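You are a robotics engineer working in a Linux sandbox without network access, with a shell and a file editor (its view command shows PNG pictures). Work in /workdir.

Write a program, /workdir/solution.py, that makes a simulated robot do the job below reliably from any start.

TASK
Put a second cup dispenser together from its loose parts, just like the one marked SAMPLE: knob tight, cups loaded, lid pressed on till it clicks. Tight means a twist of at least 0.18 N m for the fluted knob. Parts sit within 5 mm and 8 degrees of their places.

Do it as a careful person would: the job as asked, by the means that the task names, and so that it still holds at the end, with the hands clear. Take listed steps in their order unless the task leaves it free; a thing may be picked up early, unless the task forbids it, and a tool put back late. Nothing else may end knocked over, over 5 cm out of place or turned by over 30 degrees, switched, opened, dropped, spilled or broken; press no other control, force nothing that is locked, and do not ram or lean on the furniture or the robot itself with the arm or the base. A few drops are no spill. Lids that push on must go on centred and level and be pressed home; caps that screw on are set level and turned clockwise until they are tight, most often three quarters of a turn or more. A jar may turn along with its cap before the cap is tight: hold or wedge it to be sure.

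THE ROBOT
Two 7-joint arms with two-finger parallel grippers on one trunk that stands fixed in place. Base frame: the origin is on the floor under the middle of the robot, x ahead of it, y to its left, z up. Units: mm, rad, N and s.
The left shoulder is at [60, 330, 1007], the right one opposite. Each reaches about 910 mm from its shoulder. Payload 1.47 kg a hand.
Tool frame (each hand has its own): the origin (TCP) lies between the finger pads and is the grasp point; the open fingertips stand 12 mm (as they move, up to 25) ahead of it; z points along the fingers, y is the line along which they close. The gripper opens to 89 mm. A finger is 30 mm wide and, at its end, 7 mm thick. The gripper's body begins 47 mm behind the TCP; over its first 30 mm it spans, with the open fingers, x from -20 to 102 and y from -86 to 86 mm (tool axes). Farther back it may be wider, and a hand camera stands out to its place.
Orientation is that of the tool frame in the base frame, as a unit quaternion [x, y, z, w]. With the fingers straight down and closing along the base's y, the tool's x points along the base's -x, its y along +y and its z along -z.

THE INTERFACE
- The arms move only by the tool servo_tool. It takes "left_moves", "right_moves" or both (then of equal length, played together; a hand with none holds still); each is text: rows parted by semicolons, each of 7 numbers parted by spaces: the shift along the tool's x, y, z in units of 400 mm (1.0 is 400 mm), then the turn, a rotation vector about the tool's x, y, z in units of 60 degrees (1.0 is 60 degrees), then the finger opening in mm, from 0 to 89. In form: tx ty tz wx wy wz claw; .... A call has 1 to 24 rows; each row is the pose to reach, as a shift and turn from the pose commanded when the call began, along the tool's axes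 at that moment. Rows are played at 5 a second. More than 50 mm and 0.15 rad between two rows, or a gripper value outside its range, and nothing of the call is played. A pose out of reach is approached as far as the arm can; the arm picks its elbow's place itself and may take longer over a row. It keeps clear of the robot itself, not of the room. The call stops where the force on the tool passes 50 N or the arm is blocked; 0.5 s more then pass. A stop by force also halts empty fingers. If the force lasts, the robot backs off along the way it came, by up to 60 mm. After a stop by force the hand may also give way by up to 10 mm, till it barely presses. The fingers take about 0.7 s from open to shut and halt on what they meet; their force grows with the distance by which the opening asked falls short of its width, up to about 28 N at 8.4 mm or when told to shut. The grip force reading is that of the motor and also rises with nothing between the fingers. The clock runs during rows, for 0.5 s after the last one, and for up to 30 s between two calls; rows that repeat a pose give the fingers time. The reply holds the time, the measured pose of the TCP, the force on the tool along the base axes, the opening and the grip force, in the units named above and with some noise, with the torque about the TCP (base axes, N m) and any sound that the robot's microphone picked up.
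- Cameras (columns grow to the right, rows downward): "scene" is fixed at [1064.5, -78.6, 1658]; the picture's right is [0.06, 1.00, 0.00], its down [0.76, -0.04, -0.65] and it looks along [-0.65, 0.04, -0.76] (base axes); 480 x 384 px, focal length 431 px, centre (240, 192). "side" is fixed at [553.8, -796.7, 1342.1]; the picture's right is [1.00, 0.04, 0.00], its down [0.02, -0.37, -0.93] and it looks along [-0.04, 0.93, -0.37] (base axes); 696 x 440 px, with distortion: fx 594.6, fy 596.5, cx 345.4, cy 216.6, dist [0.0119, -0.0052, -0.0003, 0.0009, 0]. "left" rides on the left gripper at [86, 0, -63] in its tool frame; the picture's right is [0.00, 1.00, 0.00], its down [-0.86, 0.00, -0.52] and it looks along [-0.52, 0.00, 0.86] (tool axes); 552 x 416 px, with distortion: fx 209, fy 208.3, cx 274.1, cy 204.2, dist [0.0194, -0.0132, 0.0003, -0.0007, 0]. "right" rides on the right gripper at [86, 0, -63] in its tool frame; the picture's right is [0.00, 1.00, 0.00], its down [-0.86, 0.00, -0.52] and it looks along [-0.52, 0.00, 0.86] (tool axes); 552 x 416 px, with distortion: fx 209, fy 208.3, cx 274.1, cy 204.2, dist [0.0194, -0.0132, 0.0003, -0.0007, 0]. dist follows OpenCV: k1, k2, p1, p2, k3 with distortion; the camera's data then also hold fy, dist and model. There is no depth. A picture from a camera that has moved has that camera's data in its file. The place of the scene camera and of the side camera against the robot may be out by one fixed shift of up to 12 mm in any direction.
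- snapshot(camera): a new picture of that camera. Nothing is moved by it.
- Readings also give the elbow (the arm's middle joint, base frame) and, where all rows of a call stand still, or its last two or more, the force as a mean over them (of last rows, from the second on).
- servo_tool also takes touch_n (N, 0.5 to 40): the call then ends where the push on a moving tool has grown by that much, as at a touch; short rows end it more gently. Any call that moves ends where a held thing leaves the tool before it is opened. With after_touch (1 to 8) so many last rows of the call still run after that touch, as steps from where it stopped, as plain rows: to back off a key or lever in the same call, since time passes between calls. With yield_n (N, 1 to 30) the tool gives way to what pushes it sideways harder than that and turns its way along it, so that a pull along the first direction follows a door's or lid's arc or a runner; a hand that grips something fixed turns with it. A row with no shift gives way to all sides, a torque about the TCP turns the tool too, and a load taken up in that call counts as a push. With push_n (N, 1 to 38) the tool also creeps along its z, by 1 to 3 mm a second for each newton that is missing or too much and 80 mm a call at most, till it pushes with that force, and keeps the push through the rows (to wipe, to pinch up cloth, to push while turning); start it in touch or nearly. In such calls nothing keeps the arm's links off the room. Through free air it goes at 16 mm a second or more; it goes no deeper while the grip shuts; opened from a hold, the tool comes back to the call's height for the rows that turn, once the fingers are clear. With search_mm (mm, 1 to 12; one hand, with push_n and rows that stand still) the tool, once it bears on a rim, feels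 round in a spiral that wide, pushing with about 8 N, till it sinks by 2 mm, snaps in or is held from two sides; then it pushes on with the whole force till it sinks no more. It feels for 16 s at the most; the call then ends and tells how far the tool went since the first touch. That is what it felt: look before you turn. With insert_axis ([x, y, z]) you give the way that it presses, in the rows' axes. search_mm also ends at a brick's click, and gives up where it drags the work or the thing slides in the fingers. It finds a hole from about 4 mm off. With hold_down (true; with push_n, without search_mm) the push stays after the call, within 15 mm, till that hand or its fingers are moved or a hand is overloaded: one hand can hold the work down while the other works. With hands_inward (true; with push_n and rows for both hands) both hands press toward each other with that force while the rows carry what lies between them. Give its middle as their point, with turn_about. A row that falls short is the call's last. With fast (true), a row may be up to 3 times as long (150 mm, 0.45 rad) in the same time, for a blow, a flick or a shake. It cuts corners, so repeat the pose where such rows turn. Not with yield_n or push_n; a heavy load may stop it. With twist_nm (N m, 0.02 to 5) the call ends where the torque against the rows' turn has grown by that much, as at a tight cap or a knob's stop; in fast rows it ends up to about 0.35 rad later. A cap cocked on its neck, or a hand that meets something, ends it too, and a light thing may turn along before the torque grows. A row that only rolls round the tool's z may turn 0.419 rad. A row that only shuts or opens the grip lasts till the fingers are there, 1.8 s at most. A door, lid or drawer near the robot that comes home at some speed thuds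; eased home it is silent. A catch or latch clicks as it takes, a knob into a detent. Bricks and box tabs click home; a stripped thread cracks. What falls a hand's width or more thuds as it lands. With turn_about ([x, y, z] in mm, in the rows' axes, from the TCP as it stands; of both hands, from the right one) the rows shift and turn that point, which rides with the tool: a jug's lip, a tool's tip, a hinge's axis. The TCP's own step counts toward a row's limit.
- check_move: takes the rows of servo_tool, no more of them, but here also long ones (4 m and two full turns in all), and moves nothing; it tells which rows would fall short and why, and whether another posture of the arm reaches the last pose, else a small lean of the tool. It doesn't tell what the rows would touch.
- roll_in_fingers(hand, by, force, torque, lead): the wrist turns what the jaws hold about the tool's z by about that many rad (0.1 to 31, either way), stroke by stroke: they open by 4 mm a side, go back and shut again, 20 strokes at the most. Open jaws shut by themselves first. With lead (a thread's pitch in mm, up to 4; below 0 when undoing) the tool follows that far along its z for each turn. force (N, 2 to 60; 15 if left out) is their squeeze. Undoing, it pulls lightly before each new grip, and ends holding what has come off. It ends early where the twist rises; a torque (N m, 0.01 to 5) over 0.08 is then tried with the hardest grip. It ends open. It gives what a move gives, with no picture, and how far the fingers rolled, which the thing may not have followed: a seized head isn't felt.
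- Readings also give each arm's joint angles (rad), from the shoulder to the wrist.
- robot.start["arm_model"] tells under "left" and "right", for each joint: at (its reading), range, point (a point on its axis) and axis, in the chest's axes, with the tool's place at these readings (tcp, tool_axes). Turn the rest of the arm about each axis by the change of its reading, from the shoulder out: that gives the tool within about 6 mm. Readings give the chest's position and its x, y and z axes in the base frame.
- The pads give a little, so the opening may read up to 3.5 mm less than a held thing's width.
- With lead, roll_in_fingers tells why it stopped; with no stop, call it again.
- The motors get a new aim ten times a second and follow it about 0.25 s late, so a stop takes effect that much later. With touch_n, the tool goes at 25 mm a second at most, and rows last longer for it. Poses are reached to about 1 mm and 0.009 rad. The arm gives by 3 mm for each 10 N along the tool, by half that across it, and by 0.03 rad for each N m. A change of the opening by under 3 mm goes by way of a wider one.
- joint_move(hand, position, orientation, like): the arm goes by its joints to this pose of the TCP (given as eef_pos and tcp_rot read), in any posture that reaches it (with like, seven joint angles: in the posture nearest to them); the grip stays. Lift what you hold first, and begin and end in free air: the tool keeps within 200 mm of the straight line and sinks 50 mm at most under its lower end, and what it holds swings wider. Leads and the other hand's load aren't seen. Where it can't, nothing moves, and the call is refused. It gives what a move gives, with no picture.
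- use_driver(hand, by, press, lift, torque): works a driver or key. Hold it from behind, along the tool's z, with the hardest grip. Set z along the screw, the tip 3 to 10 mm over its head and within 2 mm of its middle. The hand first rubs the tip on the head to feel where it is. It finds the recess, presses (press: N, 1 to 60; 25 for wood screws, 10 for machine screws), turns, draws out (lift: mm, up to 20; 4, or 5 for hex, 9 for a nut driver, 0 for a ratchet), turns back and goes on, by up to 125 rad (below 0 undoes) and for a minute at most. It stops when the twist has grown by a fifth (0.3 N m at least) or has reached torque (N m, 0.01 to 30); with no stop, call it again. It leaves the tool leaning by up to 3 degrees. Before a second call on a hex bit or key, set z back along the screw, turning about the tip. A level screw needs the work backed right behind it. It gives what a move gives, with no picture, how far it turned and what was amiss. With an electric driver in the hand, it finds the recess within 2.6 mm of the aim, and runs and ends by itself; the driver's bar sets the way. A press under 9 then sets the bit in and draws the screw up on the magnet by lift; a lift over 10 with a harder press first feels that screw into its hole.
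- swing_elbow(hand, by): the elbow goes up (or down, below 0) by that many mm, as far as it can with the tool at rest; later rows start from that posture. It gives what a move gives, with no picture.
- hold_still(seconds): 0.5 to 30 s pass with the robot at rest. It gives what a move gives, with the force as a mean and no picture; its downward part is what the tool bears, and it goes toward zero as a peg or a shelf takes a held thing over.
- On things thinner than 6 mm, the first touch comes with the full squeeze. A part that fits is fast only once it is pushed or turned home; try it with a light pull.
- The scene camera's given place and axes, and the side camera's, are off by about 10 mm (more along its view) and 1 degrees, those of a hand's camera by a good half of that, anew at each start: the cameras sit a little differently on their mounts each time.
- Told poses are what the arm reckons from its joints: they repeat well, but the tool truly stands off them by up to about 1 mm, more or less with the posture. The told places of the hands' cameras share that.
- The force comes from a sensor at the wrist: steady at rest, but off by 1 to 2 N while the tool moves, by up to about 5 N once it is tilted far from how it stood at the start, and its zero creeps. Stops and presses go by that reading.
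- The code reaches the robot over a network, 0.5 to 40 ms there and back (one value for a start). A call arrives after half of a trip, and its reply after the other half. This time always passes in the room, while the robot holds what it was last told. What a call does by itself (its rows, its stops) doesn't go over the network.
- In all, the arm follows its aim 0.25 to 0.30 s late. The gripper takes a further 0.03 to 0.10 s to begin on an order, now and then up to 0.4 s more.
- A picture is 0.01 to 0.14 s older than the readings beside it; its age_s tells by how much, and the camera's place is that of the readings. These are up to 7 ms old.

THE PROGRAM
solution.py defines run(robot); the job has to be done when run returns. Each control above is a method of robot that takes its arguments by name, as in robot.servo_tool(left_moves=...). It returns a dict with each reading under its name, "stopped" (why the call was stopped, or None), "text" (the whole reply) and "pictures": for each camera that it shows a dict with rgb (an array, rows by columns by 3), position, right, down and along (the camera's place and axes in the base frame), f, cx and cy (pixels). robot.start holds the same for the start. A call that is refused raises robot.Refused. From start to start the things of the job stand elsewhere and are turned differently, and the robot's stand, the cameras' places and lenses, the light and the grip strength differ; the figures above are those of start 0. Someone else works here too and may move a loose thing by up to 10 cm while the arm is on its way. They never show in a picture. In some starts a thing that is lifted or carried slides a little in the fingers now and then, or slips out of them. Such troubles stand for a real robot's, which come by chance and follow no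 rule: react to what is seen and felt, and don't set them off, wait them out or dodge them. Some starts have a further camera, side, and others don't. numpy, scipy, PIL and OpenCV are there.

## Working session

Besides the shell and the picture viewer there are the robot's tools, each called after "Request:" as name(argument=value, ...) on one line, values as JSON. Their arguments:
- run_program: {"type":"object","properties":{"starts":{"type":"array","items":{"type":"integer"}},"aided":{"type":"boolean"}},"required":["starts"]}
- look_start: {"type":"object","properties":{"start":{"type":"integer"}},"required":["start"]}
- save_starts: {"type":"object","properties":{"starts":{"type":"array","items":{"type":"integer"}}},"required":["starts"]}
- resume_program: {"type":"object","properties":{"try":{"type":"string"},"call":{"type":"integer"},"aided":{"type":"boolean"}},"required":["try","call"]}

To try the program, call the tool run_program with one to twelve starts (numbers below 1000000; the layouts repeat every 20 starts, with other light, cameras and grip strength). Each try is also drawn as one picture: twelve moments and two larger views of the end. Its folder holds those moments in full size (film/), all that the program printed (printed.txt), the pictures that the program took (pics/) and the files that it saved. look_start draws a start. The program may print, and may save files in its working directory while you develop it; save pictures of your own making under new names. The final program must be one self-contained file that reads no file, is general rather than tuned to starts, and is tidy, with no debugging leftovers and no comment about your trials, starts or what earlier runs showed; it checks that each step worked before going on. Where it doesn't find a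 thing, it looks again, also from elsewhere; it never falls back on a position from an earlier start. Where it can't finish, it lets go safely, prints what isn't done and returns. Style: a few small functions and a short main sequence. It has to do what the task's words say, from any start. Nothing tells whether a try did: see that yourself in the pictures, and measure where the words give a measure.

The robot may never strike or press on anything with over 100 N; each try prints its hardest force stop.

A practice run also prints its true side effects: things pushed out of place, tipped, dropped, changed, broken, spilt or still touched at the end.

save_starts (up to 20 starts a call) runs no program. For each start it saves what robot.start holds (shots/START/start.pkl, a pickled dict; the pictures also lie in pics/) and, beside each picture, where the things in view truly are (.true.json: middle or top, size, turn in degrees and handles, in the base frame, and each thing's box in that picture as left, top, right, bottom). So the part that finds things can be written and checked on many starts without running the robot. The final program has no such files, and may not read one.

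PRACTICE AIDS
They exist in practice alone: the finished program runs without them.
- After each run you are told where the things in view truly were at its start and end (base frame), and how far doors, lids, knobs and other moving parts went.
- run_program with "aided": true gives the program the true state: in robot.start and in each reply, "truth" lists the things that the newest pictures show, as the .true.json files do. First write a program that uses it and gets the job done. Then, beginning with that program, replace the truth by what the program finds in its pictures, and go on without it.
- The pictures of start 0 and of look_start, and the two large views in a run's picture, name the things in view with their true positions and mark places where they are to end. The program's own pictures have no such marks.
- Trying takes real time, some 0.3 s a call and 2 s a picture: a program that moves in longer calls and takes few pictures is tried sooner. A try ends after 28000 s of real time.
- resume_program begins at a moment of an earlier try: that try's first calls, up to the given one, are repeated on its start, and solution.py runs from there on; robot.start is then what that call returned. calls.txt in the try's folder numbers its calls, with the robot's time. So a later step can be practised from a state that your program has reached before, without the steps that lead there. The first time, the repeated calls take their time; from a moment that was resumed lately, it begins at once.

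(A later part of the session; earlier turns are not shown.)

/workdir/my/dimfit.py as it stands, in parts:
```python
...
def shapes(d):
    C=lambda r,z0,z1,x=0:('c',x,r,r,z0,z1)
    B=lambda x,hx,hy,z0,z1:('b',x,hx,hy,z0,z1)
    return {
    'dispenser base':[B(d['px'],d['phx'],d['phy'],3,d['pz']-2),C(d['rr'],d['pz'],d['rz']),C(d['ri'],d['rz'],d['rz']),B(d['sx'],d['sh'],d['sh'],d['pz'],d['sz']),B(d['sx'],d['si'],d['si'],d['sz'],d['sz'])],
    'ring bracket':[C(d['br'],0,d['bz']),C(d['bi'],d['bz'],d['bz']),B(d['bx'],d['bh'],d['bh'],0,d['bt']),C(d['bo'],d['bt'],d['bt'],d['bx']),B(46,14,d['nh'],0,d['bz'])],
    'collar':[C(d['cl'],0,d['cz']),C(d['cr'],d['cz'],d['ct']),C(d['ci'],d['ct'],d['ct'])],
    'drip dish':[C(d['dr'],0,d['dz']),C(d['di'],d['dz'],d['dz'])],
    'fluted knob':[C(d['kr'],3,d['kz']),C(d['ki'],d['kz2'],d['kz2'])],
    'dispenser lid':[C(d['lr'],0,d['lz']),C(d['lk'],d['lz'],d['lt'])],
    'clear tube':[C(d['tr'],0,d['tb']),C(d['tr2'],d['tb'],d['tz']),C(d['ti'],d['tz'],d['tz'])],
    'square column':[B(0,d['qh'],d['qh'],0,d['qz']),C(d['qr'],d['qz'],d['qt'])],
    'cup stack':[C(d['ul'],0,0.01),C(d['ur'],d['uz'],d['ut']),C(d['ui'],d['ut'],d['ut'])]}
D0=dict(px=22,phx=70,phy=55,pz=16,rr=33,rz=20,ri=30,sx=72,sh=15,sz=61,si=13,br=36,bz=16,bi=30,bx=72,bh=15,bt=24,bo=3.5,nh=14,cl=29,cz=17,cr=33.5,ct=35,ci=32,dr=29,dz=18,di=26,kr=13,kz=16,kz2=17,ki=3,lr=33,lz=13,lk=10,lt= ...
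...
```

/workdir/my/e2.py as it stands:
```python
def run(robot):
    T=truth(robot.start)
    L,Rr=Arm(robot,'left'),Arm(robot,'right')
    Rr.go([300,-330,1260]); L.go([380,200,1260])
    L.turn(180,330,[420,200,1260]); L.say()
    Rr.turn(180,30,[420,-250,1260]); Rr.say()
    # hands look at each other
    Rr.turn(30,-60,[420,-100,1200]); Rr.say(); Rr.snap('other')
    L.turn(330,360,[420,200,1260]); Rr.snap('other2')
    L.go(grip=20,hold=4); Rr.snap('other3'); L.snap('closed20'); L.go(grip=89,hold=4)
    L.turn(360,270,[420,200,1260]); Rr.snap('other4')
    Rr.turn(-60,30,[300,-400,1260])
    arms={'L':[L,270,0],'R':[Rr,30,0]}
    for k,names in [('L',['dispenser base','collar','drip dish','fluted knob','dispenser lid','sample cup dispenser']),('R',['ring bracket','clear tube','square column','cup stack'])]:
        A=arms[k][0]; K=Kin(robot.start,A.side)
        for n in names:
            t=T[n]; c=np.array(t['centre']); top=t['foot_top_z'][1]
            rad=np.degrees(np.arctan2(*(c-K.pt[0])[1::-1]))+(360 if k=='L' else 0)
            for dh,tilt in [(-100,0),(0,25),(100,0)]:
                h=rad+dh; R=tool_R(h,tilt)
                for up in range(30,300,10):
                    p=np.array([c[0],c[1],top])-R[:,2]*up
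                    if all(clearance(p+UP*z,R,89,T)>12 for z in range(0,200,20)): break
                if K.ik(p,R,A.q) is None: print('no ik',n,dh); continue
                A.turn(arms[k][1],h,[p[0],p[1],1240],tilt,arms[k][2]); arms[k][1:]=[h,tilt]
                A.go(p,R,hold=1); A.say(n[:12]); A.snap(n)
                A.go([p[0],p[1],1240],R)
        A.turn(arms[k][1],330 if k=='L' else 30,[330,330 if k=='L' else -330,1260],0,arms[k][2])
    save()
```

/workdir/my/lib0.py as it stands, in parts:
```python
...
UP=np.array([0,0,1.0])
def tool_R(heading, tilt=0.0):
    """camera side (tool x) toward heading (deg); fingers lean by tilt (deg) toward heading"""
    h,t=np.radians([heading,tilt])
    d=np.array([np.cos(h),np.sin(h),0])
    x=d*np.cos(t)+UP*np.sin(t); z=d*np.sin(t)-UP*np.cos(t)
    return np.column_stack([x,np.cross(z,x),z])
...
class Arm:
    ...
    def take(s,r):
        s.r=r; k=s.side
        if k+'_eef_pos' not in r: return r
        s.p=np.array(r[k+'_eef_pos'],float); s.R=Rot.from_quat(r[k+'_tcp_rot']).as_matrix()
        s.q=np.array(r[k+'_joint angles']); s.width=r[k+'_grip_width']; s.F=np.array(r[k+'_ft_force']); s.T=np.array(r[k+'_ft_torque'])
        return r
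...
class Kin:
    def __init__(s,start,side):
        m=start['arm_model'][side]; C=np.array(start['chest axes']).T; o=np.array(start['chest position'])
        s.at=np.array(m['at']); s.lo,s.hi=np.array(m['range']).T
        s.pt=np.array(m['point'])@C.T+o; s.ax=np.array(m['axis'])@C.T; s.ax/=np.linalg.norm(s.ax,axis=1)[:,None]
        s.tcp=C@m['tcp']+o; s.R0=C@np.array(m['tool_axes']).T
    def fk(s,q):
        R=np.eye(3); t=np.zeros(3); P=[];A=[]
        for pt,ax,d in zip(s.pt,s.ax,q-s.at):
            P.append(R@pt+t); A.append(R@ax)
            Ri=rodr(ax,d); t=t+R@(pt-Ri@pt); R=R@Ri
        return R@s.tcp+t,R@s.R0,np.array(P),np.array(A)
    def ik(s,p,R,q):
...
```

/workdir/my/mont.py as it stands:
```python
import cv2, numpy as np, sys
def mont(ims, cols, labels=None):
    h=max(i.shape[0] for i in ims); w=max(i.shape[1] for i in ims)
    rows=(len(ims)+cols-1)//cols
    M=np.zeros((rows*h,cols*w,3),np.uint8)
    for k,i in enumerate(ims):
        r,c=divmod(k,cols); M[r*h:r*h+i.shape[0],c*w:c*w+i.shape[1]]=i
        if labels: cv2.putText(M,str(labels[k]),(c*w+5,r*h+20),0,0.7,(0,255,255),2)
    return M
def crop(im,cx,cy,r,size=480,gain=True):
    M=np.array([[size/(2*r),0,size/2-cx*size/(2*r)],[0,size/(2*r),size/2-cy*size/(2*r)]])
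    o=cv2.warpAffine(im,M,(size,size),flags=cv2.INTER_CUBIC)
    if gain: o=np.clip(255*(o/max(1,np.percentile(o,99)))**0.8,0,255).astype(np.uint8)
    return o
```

View /workdir/my/a.png

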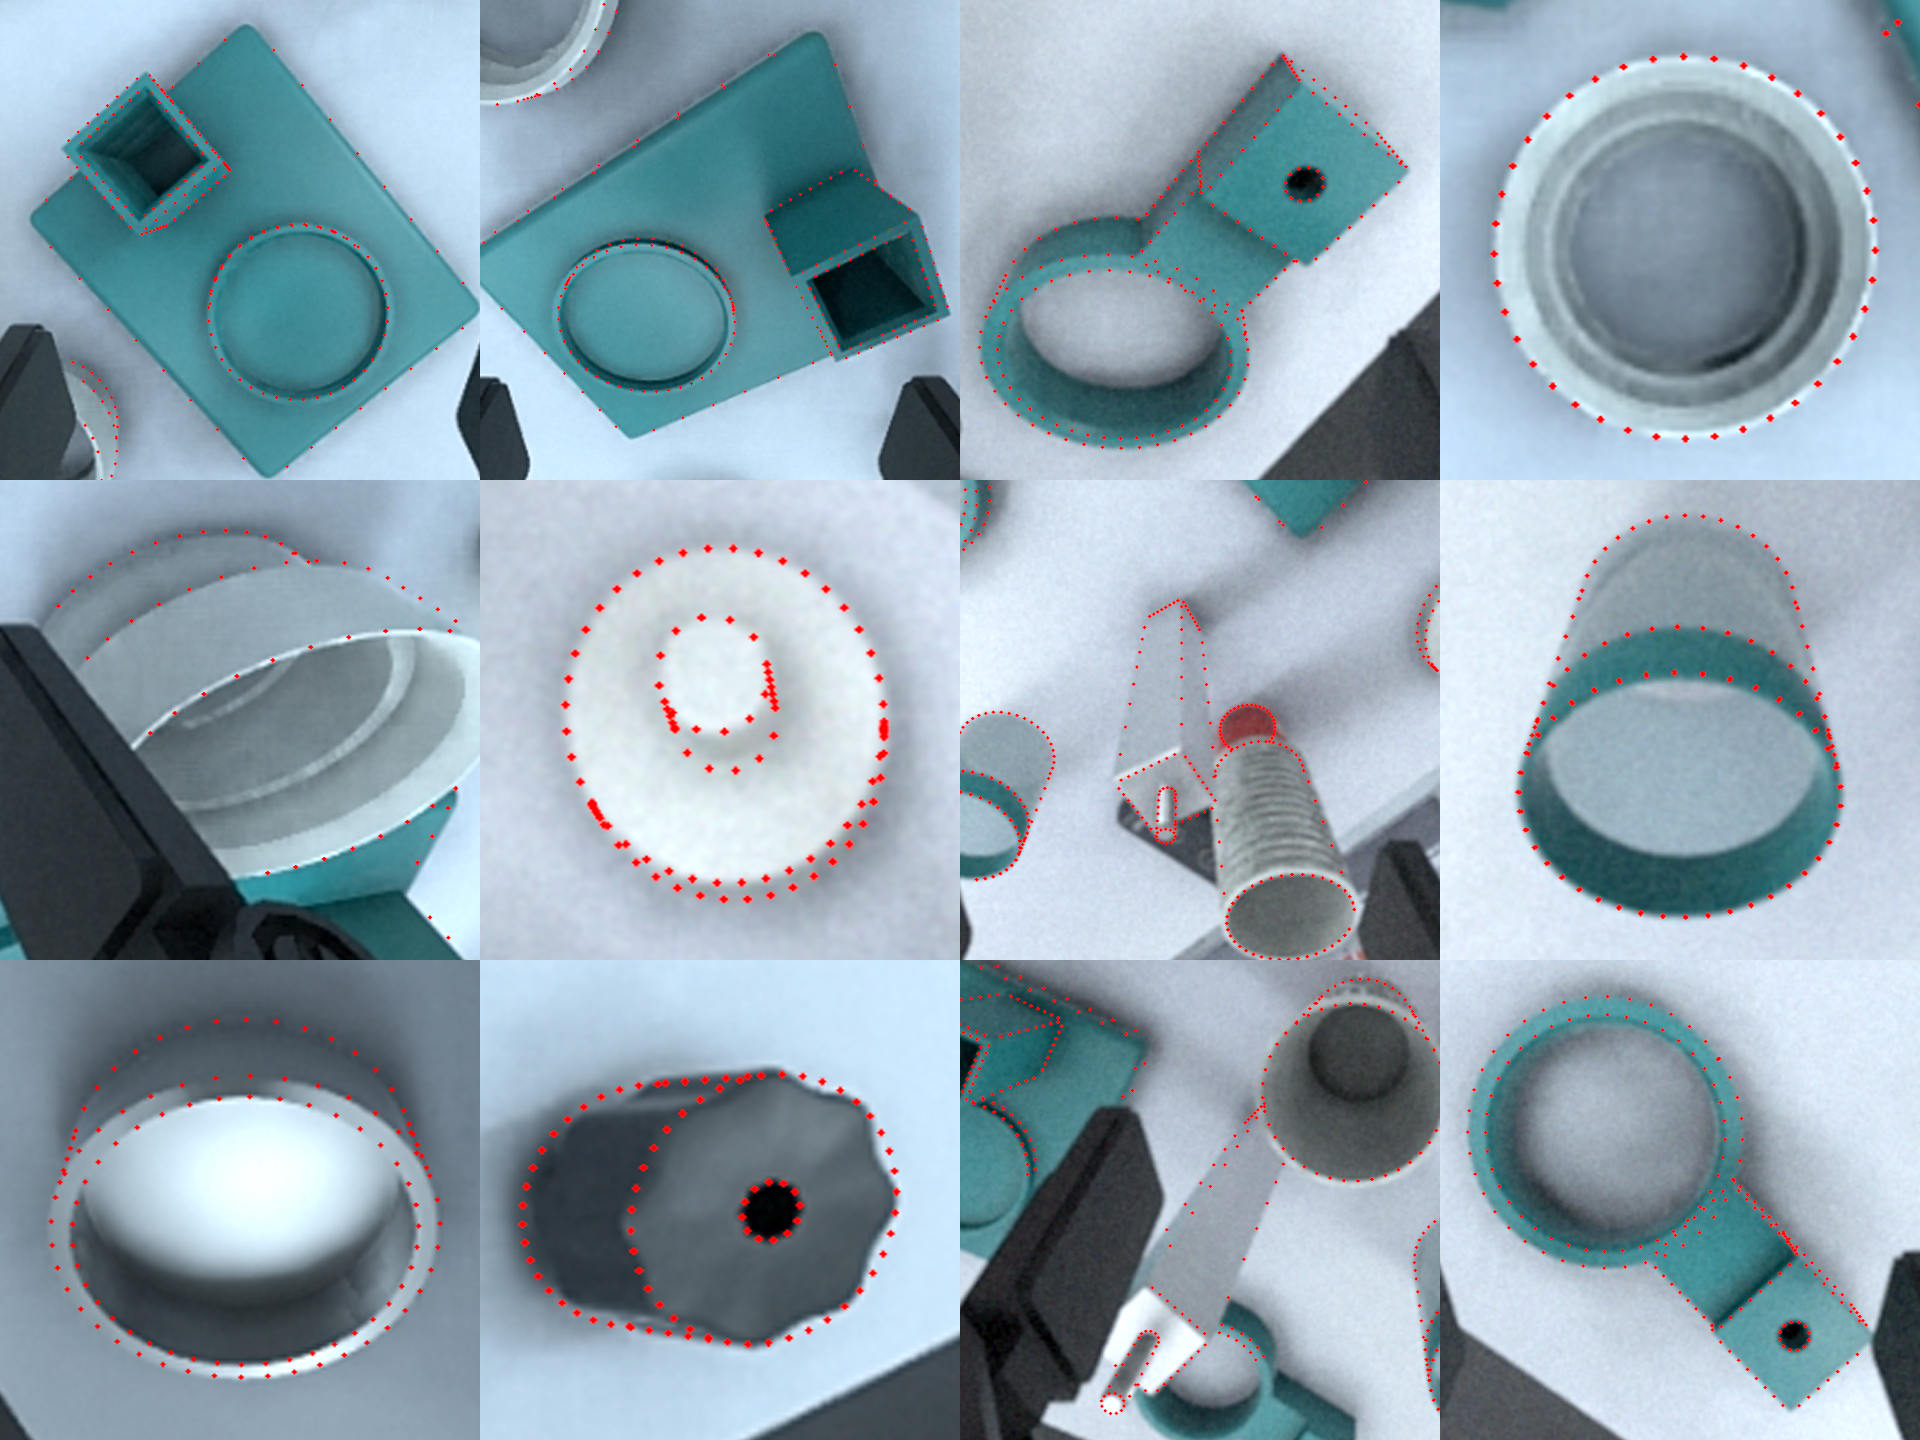

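```bash
cd /workdir && cat > my/env.py <<'E'
import sys; sys.path.insert(0,'my')
from mont import *
from lib0 import *
def proj(p,P):
    Q=(np.atleast_2d(P)-p['position'])@np.c_[p['right'],p['down'],p['along']]
    return np.c_[p['f']*Q[:,0]/Q[:,2]+p['cx'],p.get('fy',p['f'])*Q[:,1]/Q[:,2]+p['cy']],Q[:,2]
c=[]
for i in range(20):
    d=pickle.load(open(f'shots/{i}/start.pkl','rb'))
    for cam in('scene','side'):
        for s in('left','right'):
            p=d['pictures'][cam]; t=np.array(d[s+'_eef_pos']); u,z=proj(p,[t,t+UP*200])
            h,w=p['rgb'].shape[:2]
            if (u[:,0]>40).all() and (u[:,0]<w-40).all() and (u[:,1]>0).all(): c.append((z[0]/p['f'],i,cam,s))
c.sort(); print(c[:20])
ims=[]
for _,i,cam,s in c[:6]:
    d=pickle.load(open(f'shots/{i}/start.pkl','rb')); p=d['pictures'][cam]; t=np.array(d[s+'_eef_pos']); R=Rot.from_quat(d[s+'_tcp_rot']).as_matrix()
    im=cv2.resize(p['rgb'][:,:,::-1],None,fx=3,fy=3,interpolation=cv2.INTER_CUBIC)
    for z in(0,-50,-100,-150,-200,-250):
        for a,b,col in(([-50,0,z],[100,0,z],(0,0,255)),([0,-86,z],[0,86,z],(0,255,0))):
            u=(proj(p,np.array([a,b])@R.T+t)[0]*3).astype(int); cv2.line(im,tuple(u[0]),tuple(u[1]),col,1)
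    u,z=proj(p,t+UP*130); ims.append(crop(im,*(u[0]*3),3*220*p['f']/z[0],600))
cv2.imwrite('my/a.png',mont(ims,3))
E
python3 my/env.py
```

```text
[(np.float64(1.1546664796633943), 12, 'scene', 'left'), (np.float64(1.231881682095726), 5, 'scene', 'left'), (np.float64(1.366439063811923), 14, 'scene', 'right'), (np.float64(1.4656172216616212), 5, 'side', 'left'), (np.float64(1.536693070461969), 11, 'scene', 'right'), (np.float64(1.544966094853683), 12, 'side', 'left'), (np.float64(1.8452775879917185), 17, 'scene', 'right'), (np.float64(1.902371469194313), 6, 'scene', 'right'), (np.float64(2.068599184834123), 3, 'scene', 'right'), (np.float64(2.1282656492890997), 1, 'scene', 'right'), (np.float64(2.192999962085308), 13, 'scene', 'right'), (np.float64(2.19662654028436), 13, 'scene', 'left')]
```

View /workdir/my/a.png

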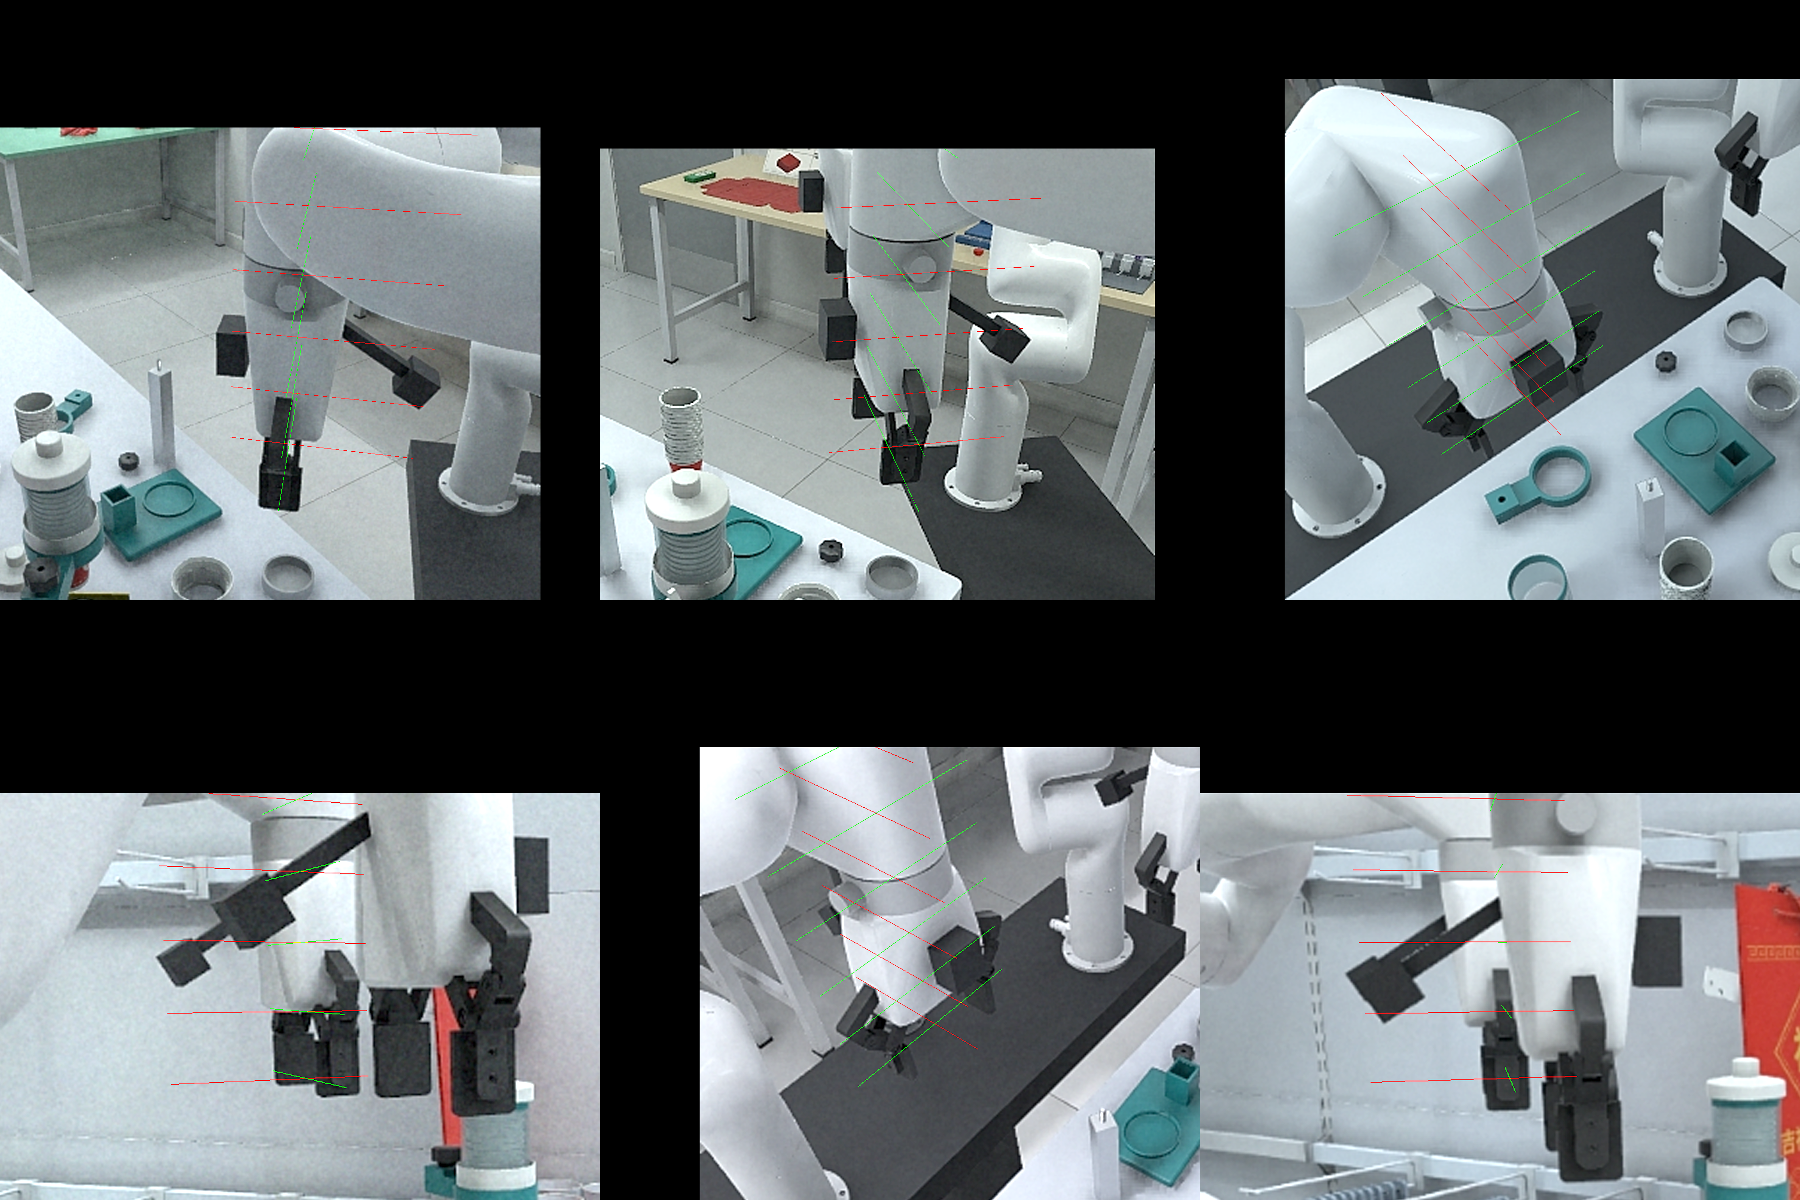

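```bash
cd /workdir && python3 - <<'E'
import sys; sys.path.insert(0,'my')
from mont import *
import pickle
def ray(p,u):
    d=np.c_[p['right'],p['down'],p['along']]@[(u[0]-p['cx'])/p['f'],(u[1]-p['cy'])/p['f'],1]; return p['position'],d/np.linalg.norm(d)
def tri(rs):
    A=sum(np.eye(3)-np.outer(d,d) for o,d in rs); b=sum((np.eye(3)-np.outer(d,d))@o for o,d in rs); x=np.linalg.solve(A,b)
    return x.round(),[round(np.linalg.norm(np.cross(x-o,d))) for o,d in rs]
d=pickle.load(open('shots/0/start.pkl','rb'))['pictures']
for a in [(195,131),(237,148),(278,163)]:
    for b in [(412,209),(530,135)]: print(a,b,tri([ray(d['side'],a),ray(d['left'],b)]))
ims=[]
for i in [0,9,16,14,11,4]:
    d=pickle.load(open(f'shots/{i}/start.pkl','rb'))['pictures']; ims.append(d['left']['rgb'][:,:,::-1])
cv2.imwrite('my/a.png',mont(ims,3,[0,9,16,14,11,4]))
E
```

```text
(195, 131) (412, 209) (array([ 291.,  203., 1140.]), [56, 56])
(195, 131) (530, 135) (array([ 265.,  286., 1111.]), [49, 49])
(237, 148) (412, 209) (array([ 339.,  259., 1085.]), [43, 43])
(237, 148) (530, 135) (array([ 299.,  402., 1032.]), [29, 29])
(278, 163) (412, 209) (array([ 393.,  319., 1027.]), [27, 27])
(278, 163) (530, 135) (array([342., 533., 945.]), [4, 4])
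```

View /workdir/my/a.png

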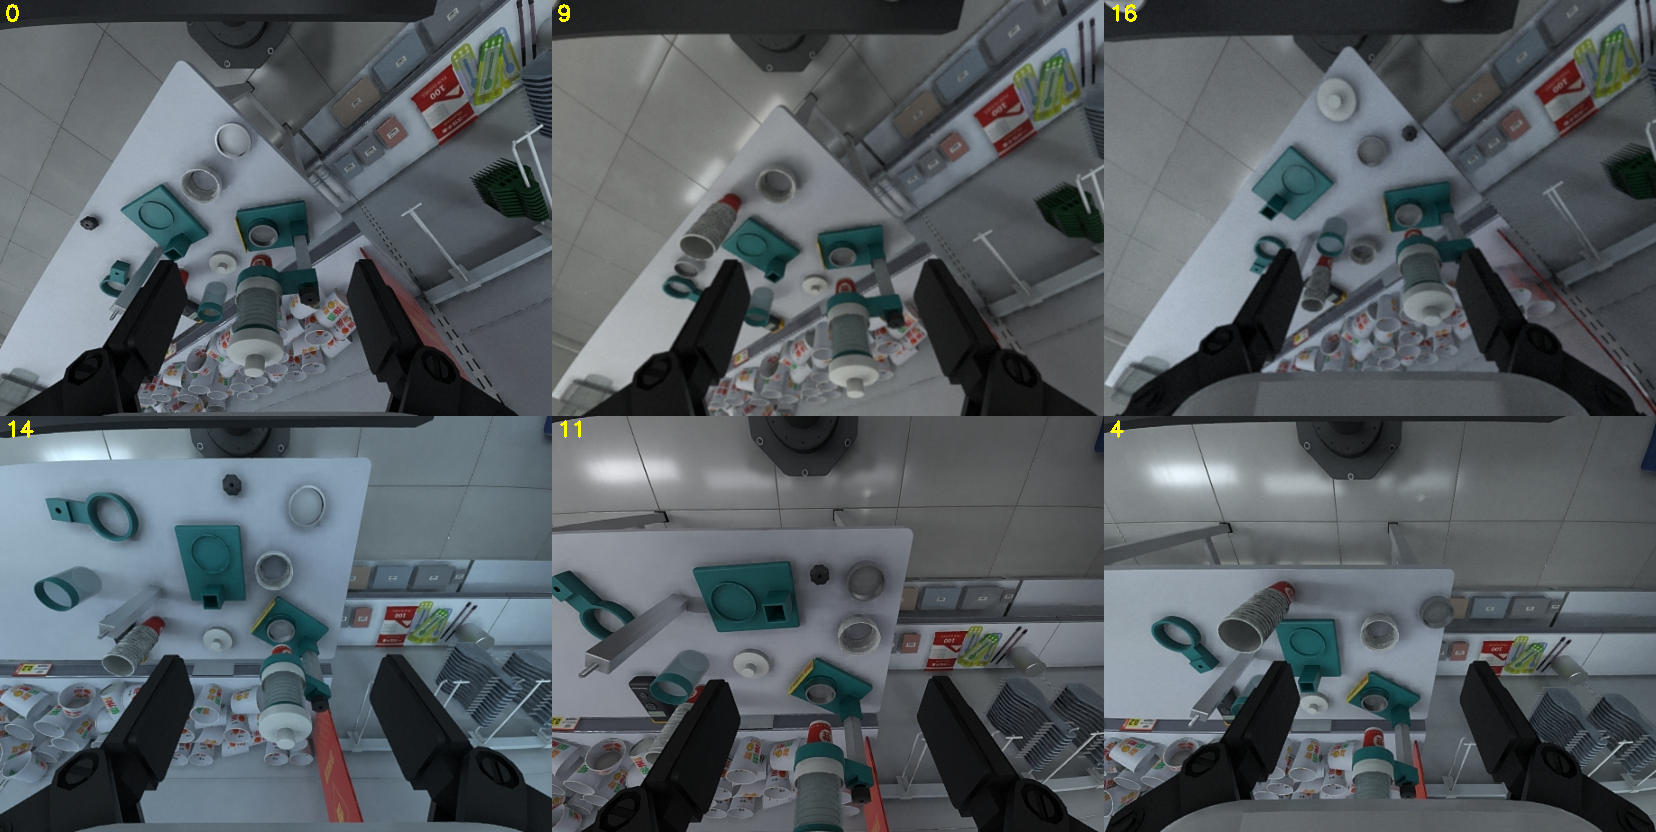

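```bash
cd /workdir && python3 - <<'E'
import sys; sys.path.insert(0,'my')
from lib0 import *
d=pickle.load(open('shots/0/start.pkl','rb'))
K=Kin(d,'right')
for tilt in (0,10,20,30,45,60):
    row=[]
    for z in (925,1000,1080,1100,1130,1180,1250,1300):
        q=np.array([0,0,0,1.5,0,1.5,0.]); last=0
        for r in range(300,950,5):
            q2=K.ik(np.array([60+r,-330,z]),tool_R(0,tilt),q)
            if q2 is None:
                if last: break
                continue
            q=q2; last=r
        row.append(last)
    print(tilt,row,q.round(2))
p,R,P,A=K.fk(np.zeros(7)); print(p,R.round(2),P.round(1),A.round(2),sep='\n')
K=Kin(d,'left'); p,R,P,A=K.fk(np.zeros(7)); print(p,R.round(2),P.round(1),A.round(2),sep='\n')
L=pickle.load(open('runs/004_start14/log.pkl','rb')); d=pickle.load(open('shots/14/start.pkl','rb'))
print([ (Kin(d,l['cam']).fk(l['q'])[0]-l['p']).round(1).tolist() for l in L[::3]])
E
```

```text
0 [700, 675, 640, 625, 605, 570, 500, 435] [-0.    0.35 -0.    0.51  0.    2.28 -0.  ]
10 [750, 725, 690, 680, 660, 625, 560, 500] [-0.    0.38 -0.    0.54  0.    2.05 -0.  ]
20 [790, 770, 740, 730, 715, 680, 625, 570] [-0.    0.46 -0.    0.5   0.    1.83 -0.  ]
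30 [830, 815, 785, 780, 765, 735, 685, 635] [-0.    0.49 -0.    0.57  0.    1.56 -0.  ]
45 [875, 865, 845, 840, 830, 805, 765, 725] [-0.    0.6  -0.    0.58  0.    1.17 -0.  ]
60 [900, 895, 885, 880, 875, 855, 825, 795] [-0.    0.72 -0.    0.58  0.    0.79 -0.  ]
[ -41.05622665 -329.98685664 1889.28826668]
[[-1.  0. -0.]
 [-0. -1.  0.]
 [-0.  0.  1.]]
[[  60.1 -330.  1007. ]
 [  60.1 -330.  1007. ]
 [  60.1 -330.  1300. ]
 [ 112.6 -330.  1300. ]
 [  35.  -330.  1642.5]
 [  35.  -330.  1642.5]
 [ -41.  -330.  1739.5]]
[[ 0.  0.  1.]
 [-0.  1.  0.]
 [-0. -0.  1.]
 [-0.  1.  0.]
 [-0.  0.  1.]
 [-0.  1. -0.]
 [-0.  0.  1.]]
[ -41.04939861  329.86119698 1889.34932183]
[[-1.  0. -0.]
 [-0. -1. -0.]
 [-0. -0.  1.]]
[[  59.9  330.  1007. ]
 [  59.9  330.  1007. ]
 [  59.9  330.  1300. ]
 [ 112.4  330.1 1300.1]
 [  34.9  330.  1642.6]
 [  34.9  330.  1642.6]
 [ -41.1  329.9 1739.5]]
[[ 0.  0. -1.]
 [-0.  1.  0.]
 [ 0.  0. -1.]
 [-0.  1. -0.]
 [-0.  0. -1.]
 [-0.  1.  0.]
 [ 0.  0. -1.]]
[[0.6, -0.2, -0.5], [0.1, 0.5, 0.1], [0.1, 0.2, 0.2], [-0.1, 0.0, -0.1], [0.4, 0.2, -0.2], [-0.3, -0.0, -0.9], [-0.6, -0.3, -0.6], [-0.4, 0.4, -0.1], [-0.1, -0.2, -0.1]]
```

```bash
cd /workdir && cat > my/lib1.py <<'E'
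import pickle
import cv2
import numpy as np
from scipy.spatial.transform import Rotation

TABLE = 900.0
UP = np.array([0.0, 0.0, 1.0])
ARM_X = 72.0
def ring(radius, z0, z1, x=0.0): return (True, x, radius, radius, z0, z1)
def block(hx, hy, z0, z1, x=0.0): return (False, x, hx, hy, z0, z1)
SHAPES = {
 'base': [block(70, 55, 0, 16, 24), ring(34.5, 16, 21), block(15, 15, 16, 61, ARM_X)],
 'dish': [ring(29, 0, 18)],
 'column': [block(11, 11, 0, 144), ring(3, 144, 162)],
 'bracket': [ring(36, 0, 17.5), block(13, 14, 0, 17.5, 45), block(15, 15, 0, 23.5, ARM_X)],
 'knob': [ring(14, 0, 17)],
 'collar': [ring(29, 0, 17.5), ring(33.5, 17.5, 35)],
 'tube': [ring(29, 0, 75)],
 'cups': [ring(19, 0, 50), ring(25, 50, 136)],
 'lid': [ring(33, 0, 12), ring(10.5, 12, 30)],
 'sample': [block(71, 55, 0, 25, 23), ring(36, 100, 262), block(15, 15, 0, 190, ARM_X), block(30,15,140,170,45)],
}
# part: grip x, width, lowest fingertip height, symmetry, seat x, seat z, entry z
JOB = {
 'dish': (0, 58, 7, 0, 0, 16, 21),
 'column': (0, 22, 105, 90, ARM_X, 16, 61),
 'bracket': (ARM_X, 30, 3, 360, 0, 143, 178),
 'knob': (0, 27, 2, 0, ARM_X, 166, 178),
 'collar': (0, 67, 19.5, 0, 0, 143, 161),
 'tube': (0, 58, 45, 0, 0, 165, 178),
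 'cups': (0, 50, 112, 0, 0, 132, 240),
 'lid': (0, 21, 14.5, 0, 0, 232, 240),
}
def frame(pos, yaw=0.0):
    T = np.eye(4); T[:3, :3] = Rotation.from_euler('z', yaw, degrees=True).as_matrix(); T[:3, 3] = pos
    return T
def yaw_of(T): return np.degrees(np.arctan2(T[1, 0], T[0, 0]))
def apply(T, P): return P @ np.swapaxes(T[..., :3, :3], -1, -2) + T[..., None, :3, 3]
def wrap(a, period=360.0): return (a + period / 2) % period - period / 2
def tool_frames(poses):
    poses = np.asarray(poses, float)
    h, t = np.radians(poses[..., 3]), np.radians(poses[..., 4])
    d = np.stack([np.cos(h), np.sin(h), 0 * h], -1)
    x = d * np.cos(t)[..., None] + UP * np.sin(t)[..., None]
    z = d * np.sin(t)[..., None] - UP * np.cos(t)[..., None]
    T = np.zeros(poses.shape[:-1] + (4, 4)); T[..., 3, 3] = 1
    T[..., :3, :] = np.stack([x, np.cross(z, x), z, poses[..., :3]], -1)
    return T
def fingertip(width): return np.sqrt(55 ** 2 - (width / 2 - 9) ** 2) - 30
def hand_spheres(width):
    tip, y = fingertip(width), width / 2
    half = [(x, y + 4, z, 4) for x in (-11, 0, 11) for z in (tip - 4, tip - 14, tip - 26)]
    half += [(x, y + 9, tip - 40, 11) for x in (-6, 6)] + [(0, y + 24, tip - 58, 14), (0, y / 2 + 50, -72, 14)]
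    half += [(0, 25, -72, 26), (0, 0, -72, 26), (0, 20, -110, 38)]
    rest = [(-42, 0, -97, 28), (92, 0, -72, 24), (58, 0, -96, 12), (0, 0, -150, 54), (0, 0, -195, 50), (0, 0, -240, 52)]
    return np.array(half + [(x, -y, z, r) for x, y, z, r in half] + rest)
def part_spheres(name):
    out = []
    for round_, x, a, b, z0, z1 in SHAPES[name]:
        r = min(6, a, (z1 - z0) / 2); t = np.linspace(0, 2 * np.pi, 12 if a > 16 else 8, endpoint=False)
        for z in np.linspace(z0 + r, z1 - r, int((z1 - z0) / 25) + 2):
            out += [(x + (a - r) * np.cos(u) * (1 if round_ else 1.3), (b - r) * np.sin(u) * (1 if round_ else 1.3), z, r) for u in t]
    return np.array(out)
def distance(name, T, P):
    Q = (P - T[:3, 3]) @ T[:3, :3]; best = np.inf
    for round_, x, a, b, z0, z1 in SHAPES[name]:
        dx, dy = np.abs(Q[..., 0] - x), np.abs(Q[..., 1])
        side = np.maximum(np.hypot(dx, dy) - a, 0) if round_ else np.hypot(np.maximum(dx - a, 0), np.maximum(dy - b, 0))
        best = np.minimum(best, np.hypot(side, np.maximum(np.abs(Q[..., 2] - (z0 + z1) / 2) - (z1 - z0) / 2, 0)))
    return best

class Arm:
    def __init__(self, robot, side):
        self.robot, self.side, self.sign = robot, side, 1 if side == 'left' else -1
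        model = robot.start['arm_model'][side]
        axes, origin = np.array(robot.start['chest axes']), np.array(robot.start['chest position'])
        self.at, self.limits = np.array(model['at']), np.array(model['range']).T
        self.points, self.axes = np.array(model['point']) @ axes + origin, np.array(model['axis']) @ axes
        self.tool0 = frame(np.array(model['tcp']) @ axes + origin)
        self.tool0[:3, :3] = (np.array(model['tool_axes']) @ axes).T
        self.opening = 89.0
        self.read(robot.start)
    def read(self, reply):
        get = lambda key: np.array(reply[f'{self.side}_{key}'], float)
        self.T = frame(get('eef_pos')); self.T[:3, :3] = Rotation.from_quat(get('tcp_rot')).as_matrix()
        self.joints, self.width, self.force, self.torque = map(get, ('joint angles', 'grip_width', 'ft_force', 'ft_torque'))
        self.reply = reply
        return reply
    def bearing(self, P):
        d = np.asarray(P)[..., :2] - self.points[0, :2]
        return np.degrees(np.arctan2(d[..., 1], d[..., 0]))
    def unwind(self, poses):
        poses = np.array(poses, float); b = self.bearing(poses)
        poses[..., 3] = b + wrap(poses[..., 3] - b)
        return poses
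    @property
    def pose(self):
        x, y, z = self.T[:3, :3].T; h = np.arctan2(y[0], -y[1])
        return self.unwind([*self.T[:3, 3], np.degrees(h), np.degrees(np.arctan2(x[2], -z[2]))])
    def links(self, q):
        T = np.tile(np.eye(4), (len(q), 1, 1)); points, axes = [], []
        for point, axis, turn in zip(self.points, self.axes, (q - self.at).T):
            points.append(T[:, :3, :3] @ point + T[:, :3, 3]); axes.append(T[:, :3, :3] @ axis)
            step = np.tile(np.eye(4), (len(q), 1, 1))
            step[:, :3, :3] = Rotation.from_rotvec(np.outer(turn, axis)).as_matrix()
            step[:, :3, 3] = point - step[:, :3, :3] @ point
            T = T @ step
        return T @ self.tool0, np.stack(points, 1), np.stack(axes, 1)
    def solve(self, poses):
        goal, bearing = tool_frames(poses), self.bearing(poses)
        q = np.tile([0, -0.1, 0, 1.6, 0, 1.4, 0], (len(poses), 1))
        twist = np.radians(poses[:, 3] - bearing) * self.sign
        q[:, 0], q[:, 2], q[:, 6] = -self.sign * np.radians(bearing) - 0.2 * twist, 0.2 * twist, twist
        for _ in range(14):
            T, points, axes = self.links(q)
            turn = Rotation.from_matrix(goal[:, :3, :3] @ T[:, :3, :3].swapaxes(1, 2)).as_rotvec()
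            error = np.c_[(goal - T)[:, :3, 3] / 300, turn]
            J = np.concatenate([np.cross(axes, T[:, None, :3, 3] - points) / 300, axes], 2)
            dq = (J @ np.linalg.solve(J.swapaxes(1, 2) @ J + 1e-3 * np.eye(6), error[..., None]))[..., 0]
            q = np.clip(q + dq / np.maximum(1, np.abs(dq).max(1) / 0.5)[:, None], self.limits[0] + 0.12, self.limits[1] - 0.12)
        return q, (np.linalg.norm(error, axis=1) < 3e-3) & (q[:, 3] > 0.62)
    def arm_spheres(self, q):
        T, points, axes = self.links(q)
        elbow, wrist, across = points[:, 3], points[:, 5], axes[:, 5]
        fore = axes[:, 4] * np.sign(np.sum(axes[:, 4] * (wrist - elbow), 1))[:, None]
        centres = [wrist + s * across for s in (-55, 0, 55)] + [wrist - s * fore for s in (60, 120, 180, 240, 300)] + [elbow]
        return np.stack(centres, 1), np.array([52, 55, 52, 85, 70, 58, 55, 55, 80.0])
    def clearance(self, poses, things, width, held=None, grasped=None):
        """held: (name, part frame in the tool frame)"""
        shape, poses = poses.shape[:-1], poses.reshape(-1, 5)
        q, reached = self.solve(poses); T = tool_frames(poses); hand = hand_spheres(width)
        if held:
            part = part_spheres(held[0]); hand = np.r_[hand, np.c_[apply(held[1], part[:, :3]), part[:, 3]]]
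        centres, radii = self.arm_spheres(q)
        P, radii = np.concatenate([apply(T, hand[:, :3]), centres], 1), np.r_[hand[:, 3], radii]
        gap = P[..., 2] - TABLE + 15 * (radii < 12)
        for name, where in things.items():
            if name != grasped: gap = np.minimum(gap, distance(name, where, P))
        return np.where(reached, (gap - radii).min(1), -200).reshape(shape)
    def send(self, frames, **options):
        rows = []
        for T in np.linalg.inv(self.T) @ frames:
            row = [*T[:3, 3] / 400, *Rotation.from_matrix(T[:3, :3]).as_rotvec(degrees=True) / 60, self.opening]
            rows.append(' '.join(f'{v:.5f}' for v in row))
        return self.read(self.robot.servo_tool(**{self.side + '_moves': ';'.join(rows)}, **options))
    def move(self, *waypoints, step=40, **options):
        path = sample_path([self.pose, *waypoints], step)[1:]
        path = np.r_[path, path[-1:]]
        for first in range(0, len(path), 22):
            r=self.send(tool_frames(path[first:first + 22]), **options)
            if r['stopped']: return False
        return True
    def grip(self, opening):
        self.opening = opening
        self.send(np.array([self.T]))
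    def say(s, tag='',full=False):
        r=s.reply
        extra={k:v for k,v in r.items() if not k.startswith(('left','right','chest')) and k not in('text','truth','pictures','time_s') and v is not None}
        print(f"{tag:14s} {s.side[0]} t={r.get('time_s')} pose={s.pose.round(1)} F={s.force} T={s.torque} w={s.width} gf={r.get(s.side+'_gripper_force')}",extra or '')

def sample_path(waypoints, step):
    out = [waypoints[0]]
    for a, b in zip(waypoints, waypoints[1:]):
        d = np.subtract(b, a)
        n = int(np.ceil(max(np.linalg.norm(d[:3]), 6 * np.hypot(*d[3:]), 1e-3) / step))
        out += [a + d * k / n for k in range(1, n + 1)]
    return np.array(out)
def raised(poses, dz): return np.asarray(poses) + np.multiply.outer(dz, [0, 0, 1, 0, 0])
def route(arm, goal, things, held=None):
    start = arm.pose; paths = []
    for z in np.arange(0, 330, 30) + max(start[2], goal[2]):
        for pull in (0, 0.15, 0.3):
            corners = [np.r_[p[:2] + pull * (arm.points[0, :2] - p[:2]), z, p[3:]] for p in (start, goal)]
            paths.append([start, *corners, goal])
    samples = [sample_path(p, 20) for p in paths]
    gaps = np.split(arm.clearance(np.concatenate(samples), things, arm.opening if not held else float(arm.width), held), np.cumsum([len(s) for s in samples])[:-1])
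    score = [min(g.min(), 25) + np.minimum(g - 25, 0).sum() * 0.1 - 0.15 * len(g) for g in gaps]
    k = int(np.argmax(score)); print('  route gap', gaps[k].min().round(), 'z', paths[k][1][2].round())
    return paths[k][1:]
def grasp_poses(name, T, headings, tilt):
    gx, width, low = JOB[name][:3]; t = np.radians(tilt)
    anchor = apply(T, np.array([[gx, 0, low + 8 * np.cos(t) + 15 * abs(np.sin(t))]]))[0]
    poses = np.c_[np.tile(anchor, (len(headings), 1)), headings, np.full(len(headings), tilt)]
    poses[:, :3] -= tool_frames(poses)[:, :3, 2] * (fingertip(width) - 8)
    return poses
def seat(name, things):
    return things['base'] @ frame([JOB[name][4], 0, JOB[name][5]])
def plan(arms, name, things):
    gx, width, low, period, sx, sz, entry = JOB[name]
    turns = np.arange(0, 360, {0: 15, 90: 90, 360: 180}[period]); options = []
    ideal = {'column': 15, 'bracket': 10, 'knob': 0, 'dish': 10, 'collar': 15, 'lid': 15}.get(name, 30)
    for arm in arms:
        for tilt in (-10, 0, 10, 20, 30, 40, 50):
            ends = []
            for T, rise, w in ((things[name], 50, min(89, width + 24)), (seat(name, things), entry - sz + 15, min(89, width + 12))):
                poses = arm.unwind(grasp_poses(name, T, yaw_of(T) + turns, tilt))
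                line = poses[:, None] + raised(np.zeros(5), np.linspace(0, rise, 4))
                others = {k: v for k, v in things.items() if k != name and not (T is not things[name] and k == {'dish': 'base', 'bracket': 'column', 'knob': 'bracket', 'collar': 'bracket','cups':'tube'}.get(name))}
                gap = arm.clearance(line, others, w).min(1)
                ends.append((poses, 4 * np.minimum(gap, 8) + np.minimum(gap, 25) - np.abs(poses[:, 3] - arm.bearing(poses)) / 12, gap))
            (A, a, ga), (B, b, gb) = ends
            total = a[:, None] + b - abs(tilt - ideal) / 2 - np.abs(A[:, None, 3] - B[:, 3]) / 40
            if period == 360: total[0, 1] = total[1, 0] = -1e4
            i, j = np.unravel_index(total.argmax(), total.shape)
            options.append((total[i, j], arm, A[i], B[j], ga[i], gb[j]))
    best = max(options, key=lambda o: o[0])
    print('plan', name, best[1].side, best[2].round(), best[3].round(), 'gaps', np.round(best[4:]))
    return best[1:4]
NAMES = {'dispenser base': ('base', 24), 'drip dish': ('dish', 0), 'square column': ('column', 0), 'ring bracket': ('bracket', 25.5), 'collar': ('collar', 0),
  'clear tube': ('tube', 0), 'cup stack': ('cups', 0), 'fluted knob': ('knob', 0), 'dispenser lid': ('lid', 0), 'sample cup dispenser': ('sample', 23)}
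def true_things(truth):
    out = {}
    for t in truth:
        if t['name'] in NAMES:
            n, off = NAMES[t['name']]
            out[n] = frame([*t['centre'][:2], t['foot_top_z'][0]], t['yaw'] + 90) @ frame([-off, 0, 0])
    return out
E
cat > my/tplan.py <<'E'
import sys,json,time; sys.path.insert(0,'my')
from lib1 import *
class R: pass
def load(i):
    r=R(); r.start=pickle.load(open(f'shots/{i}/start.pkl','rb'))
    th=[]
    for c in ['scene','side','left','right']: th+=json.load(open(f'shots/{i}/pics/000_{c}.true.json'))['things']
    return r,true_things(th)
if __name__=='__main__':
    r,things=load(14); arms=[Arm(r,'left'),Arm(r,'right')]
    L=pickle.load(open('runs/004_start14/log.pkl','rb'))
    e=[]
    for l in L[4:]:
        a=arms[l['cam']=='right']; a.T=frame(l['p']); a.T[:3,:3]=l['R']; q,ok=a.solve(a.pose[None])
        d=np.linalg.norm(a.arm_spheres(q)[0]-a.arm_spheres(l['q'][None])[0],axis=2)[0]; e.append((int(d[1]),int(d[5]),int(d[-1]),bool(ok[0])))
    print(e)
    for i in map(int,sys.argv[1:]):
        r,things=load(i); arms=[Arm(r,'left'),Arm(r,'right')]; t0=time.time(); print('start',i)
        for n in JOB:
            plan(arms,n,things); things[n]=seat(n,things)
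        print(time.time()-t0)
E
python3 my/tplan.py 0 9 14 4
```

```text
[(1, 3, 4, True), (2, 8, 10, True), (9, 23, 30, True), (0, 1, 2, True), (1, 3, 5, True), (0, 2, 3, True), (15, 11, 10, False), (9, 28, 40, True), (11, 28, 36, True), (13, 44, 62, True), (5, 18, 24, True), (2, 8, 6, True), (1, 1, 1, True), (7, 17, 23, True), (11, 37, 52, True), (18, 48, 64, True), (11, 36, 50, True), (11, 34, 46, True), (0, 1, 1, True), (12, 32, 42, True), (2, 6, 8, True)]
start 0
plan dish left [354.  96. 931. -46.  10.] [501. -70. 947. -60.  10.] gaps [29. 34.]
plan column right [ 610. -111. 1032.   45.   10.] [ 562.  -37. 1048.   30.   10.] gaps [40. 61.]
plan bracket right [ 662. -207.  930.  153.   10.] [ 562.  -37. 1073.   30.   10.] gaps [21. 74.]
plan knob right [ 524. -218.  927.   14.    0.] [ 565.  -36. 1093.   30.    0.] gaps [19. 14.]
plan collar right [425.  32. 943.  20.  20.] [ 499.  -74. 1086.   30.   20.] gaps [27. 57.]
plan tube right [741.   8. 970.  24.  20.] [ 498.  -74. 1135.   30.   20.] gaps [-2. 36.]
plan cups right [ 680.  -72. 1039.   28.   30.] [ 496.  -76. 1171.   30.   30.] gaps [28. 69.]
plan lid right [650.  29. 942. 116.  50.] [ 491.  -79. 1174.   30.   50.] gaps [14. -4.]
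3.0539565086364746
start 9
plan dish right [ 630. -120.  931.    1.   10.] [555.  45. 947.  60.  10.] gaps [22. 20.]
plan column right [ 649.  -24. 1034.   51.   20.] [ 603.   94. 1050.   45.   20.] gaps [73. 62.]
plan bracket right [ 752. -120.  931.   46.   20.] [ 603.   94. 1074.   45.   20.] gaps [22. 69.]
plan knob left [536. -65. 927. -47.   0.] [ 607.   98. 1093.  -45.    0.] gaps [14. 14.]
plan collar left [401. 124. 943. -23.  20.] [ 552.   46. 1086.   15.   20.] gaps [27. 34.]
plan tube right [738.  36. 971.  33.  30.] [ 550.   44. 1136.   30.   30.] gaps [24. 36.]
plan cups left [ 444.   28. 1039.  -33.   30.] [ 550.   51. 1171.  -30.   30.] gaps [34. 69.]
plan lid left [ 704.  194.  942. -103.   50.] [ 545.   54. 1174.  -30.   50.] gaps [-14.  -4.]
2.925679922103882
start 14
plan dish left [302. 205. 931. -33.  10.] [374.  42. 947. -45.  10.] gaps [29. 38.]
plan column left [ 450.  -86. 1032.  -19.   10.] [ 445.   40. 1048.    0.   10.] gaps [40. 61.]
plan bracket left [ 306. -182.  930. -100.   10.] [ 445.   40. 1073.    0.   10.] gaps [21. 65.]
plan knob right [274.  89. 927.  29.   0.] [ 448.   40. 1093.   30.    0.] gaps [19. 12.]
plan collar left [401. 154. 943. -36.  20.] [ 373.   42. 1086.  -30.   20.] gaps [22. 34.]
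plan tube right [ 424. -217.  971.   19.   30.] [ 371.   35. 1136.   45.   30.] gaps [67. 36.]
plan cups right [ 522. -110. 1039.   34.   30.] [ 371.   35. 1171.   45.   30.] gaps [83. 69.]
plan lid right [570.  17. 943.  73.  20.] [ 372.   36. 1175.   45.   20.] gaps [30. -4.]
3.067939281463623
start 4
plan dish left [465. 227. 928. -26.   0.] [526. -10. 944. -30.   0.] gaps [29. 25.]
plan column left [ 559. -134. 1032.  -32.   10.] [ 595.  -10. 1048.    0.   10.] gaps [53. 61.]
plan bracket right [ 578. -230.  930.   21.   10.] [ 595.  -10. 1073.    0.   10.] gaps [21. 65.]
plan knob left [ 507. -109.  929.  -64.  -10.] [ 598.   -7. 1095.   90.  -10.] gaps [14. 14.]
plan collar right [499. 125. 941.  46.  10.] [ 524.  -11. 1084.   30.   10.] gaps [27. 34.]
plan tube right [ 647. -137.  971.   26.   30.] [ 520.  -13. 1136.   30.   30.] gaps [48. 36.]
plan cups left [ 421.  -31. 1039.  -32.   30.] [ 520.   -6. 1171.  -30.   30.] gaps [29. 69.]
plan lid right [712. -34. 943.  74.  20.] [ 521.  -13. 1175.   30.   20.] gaps [23. -4.]
3.058858871459961
```

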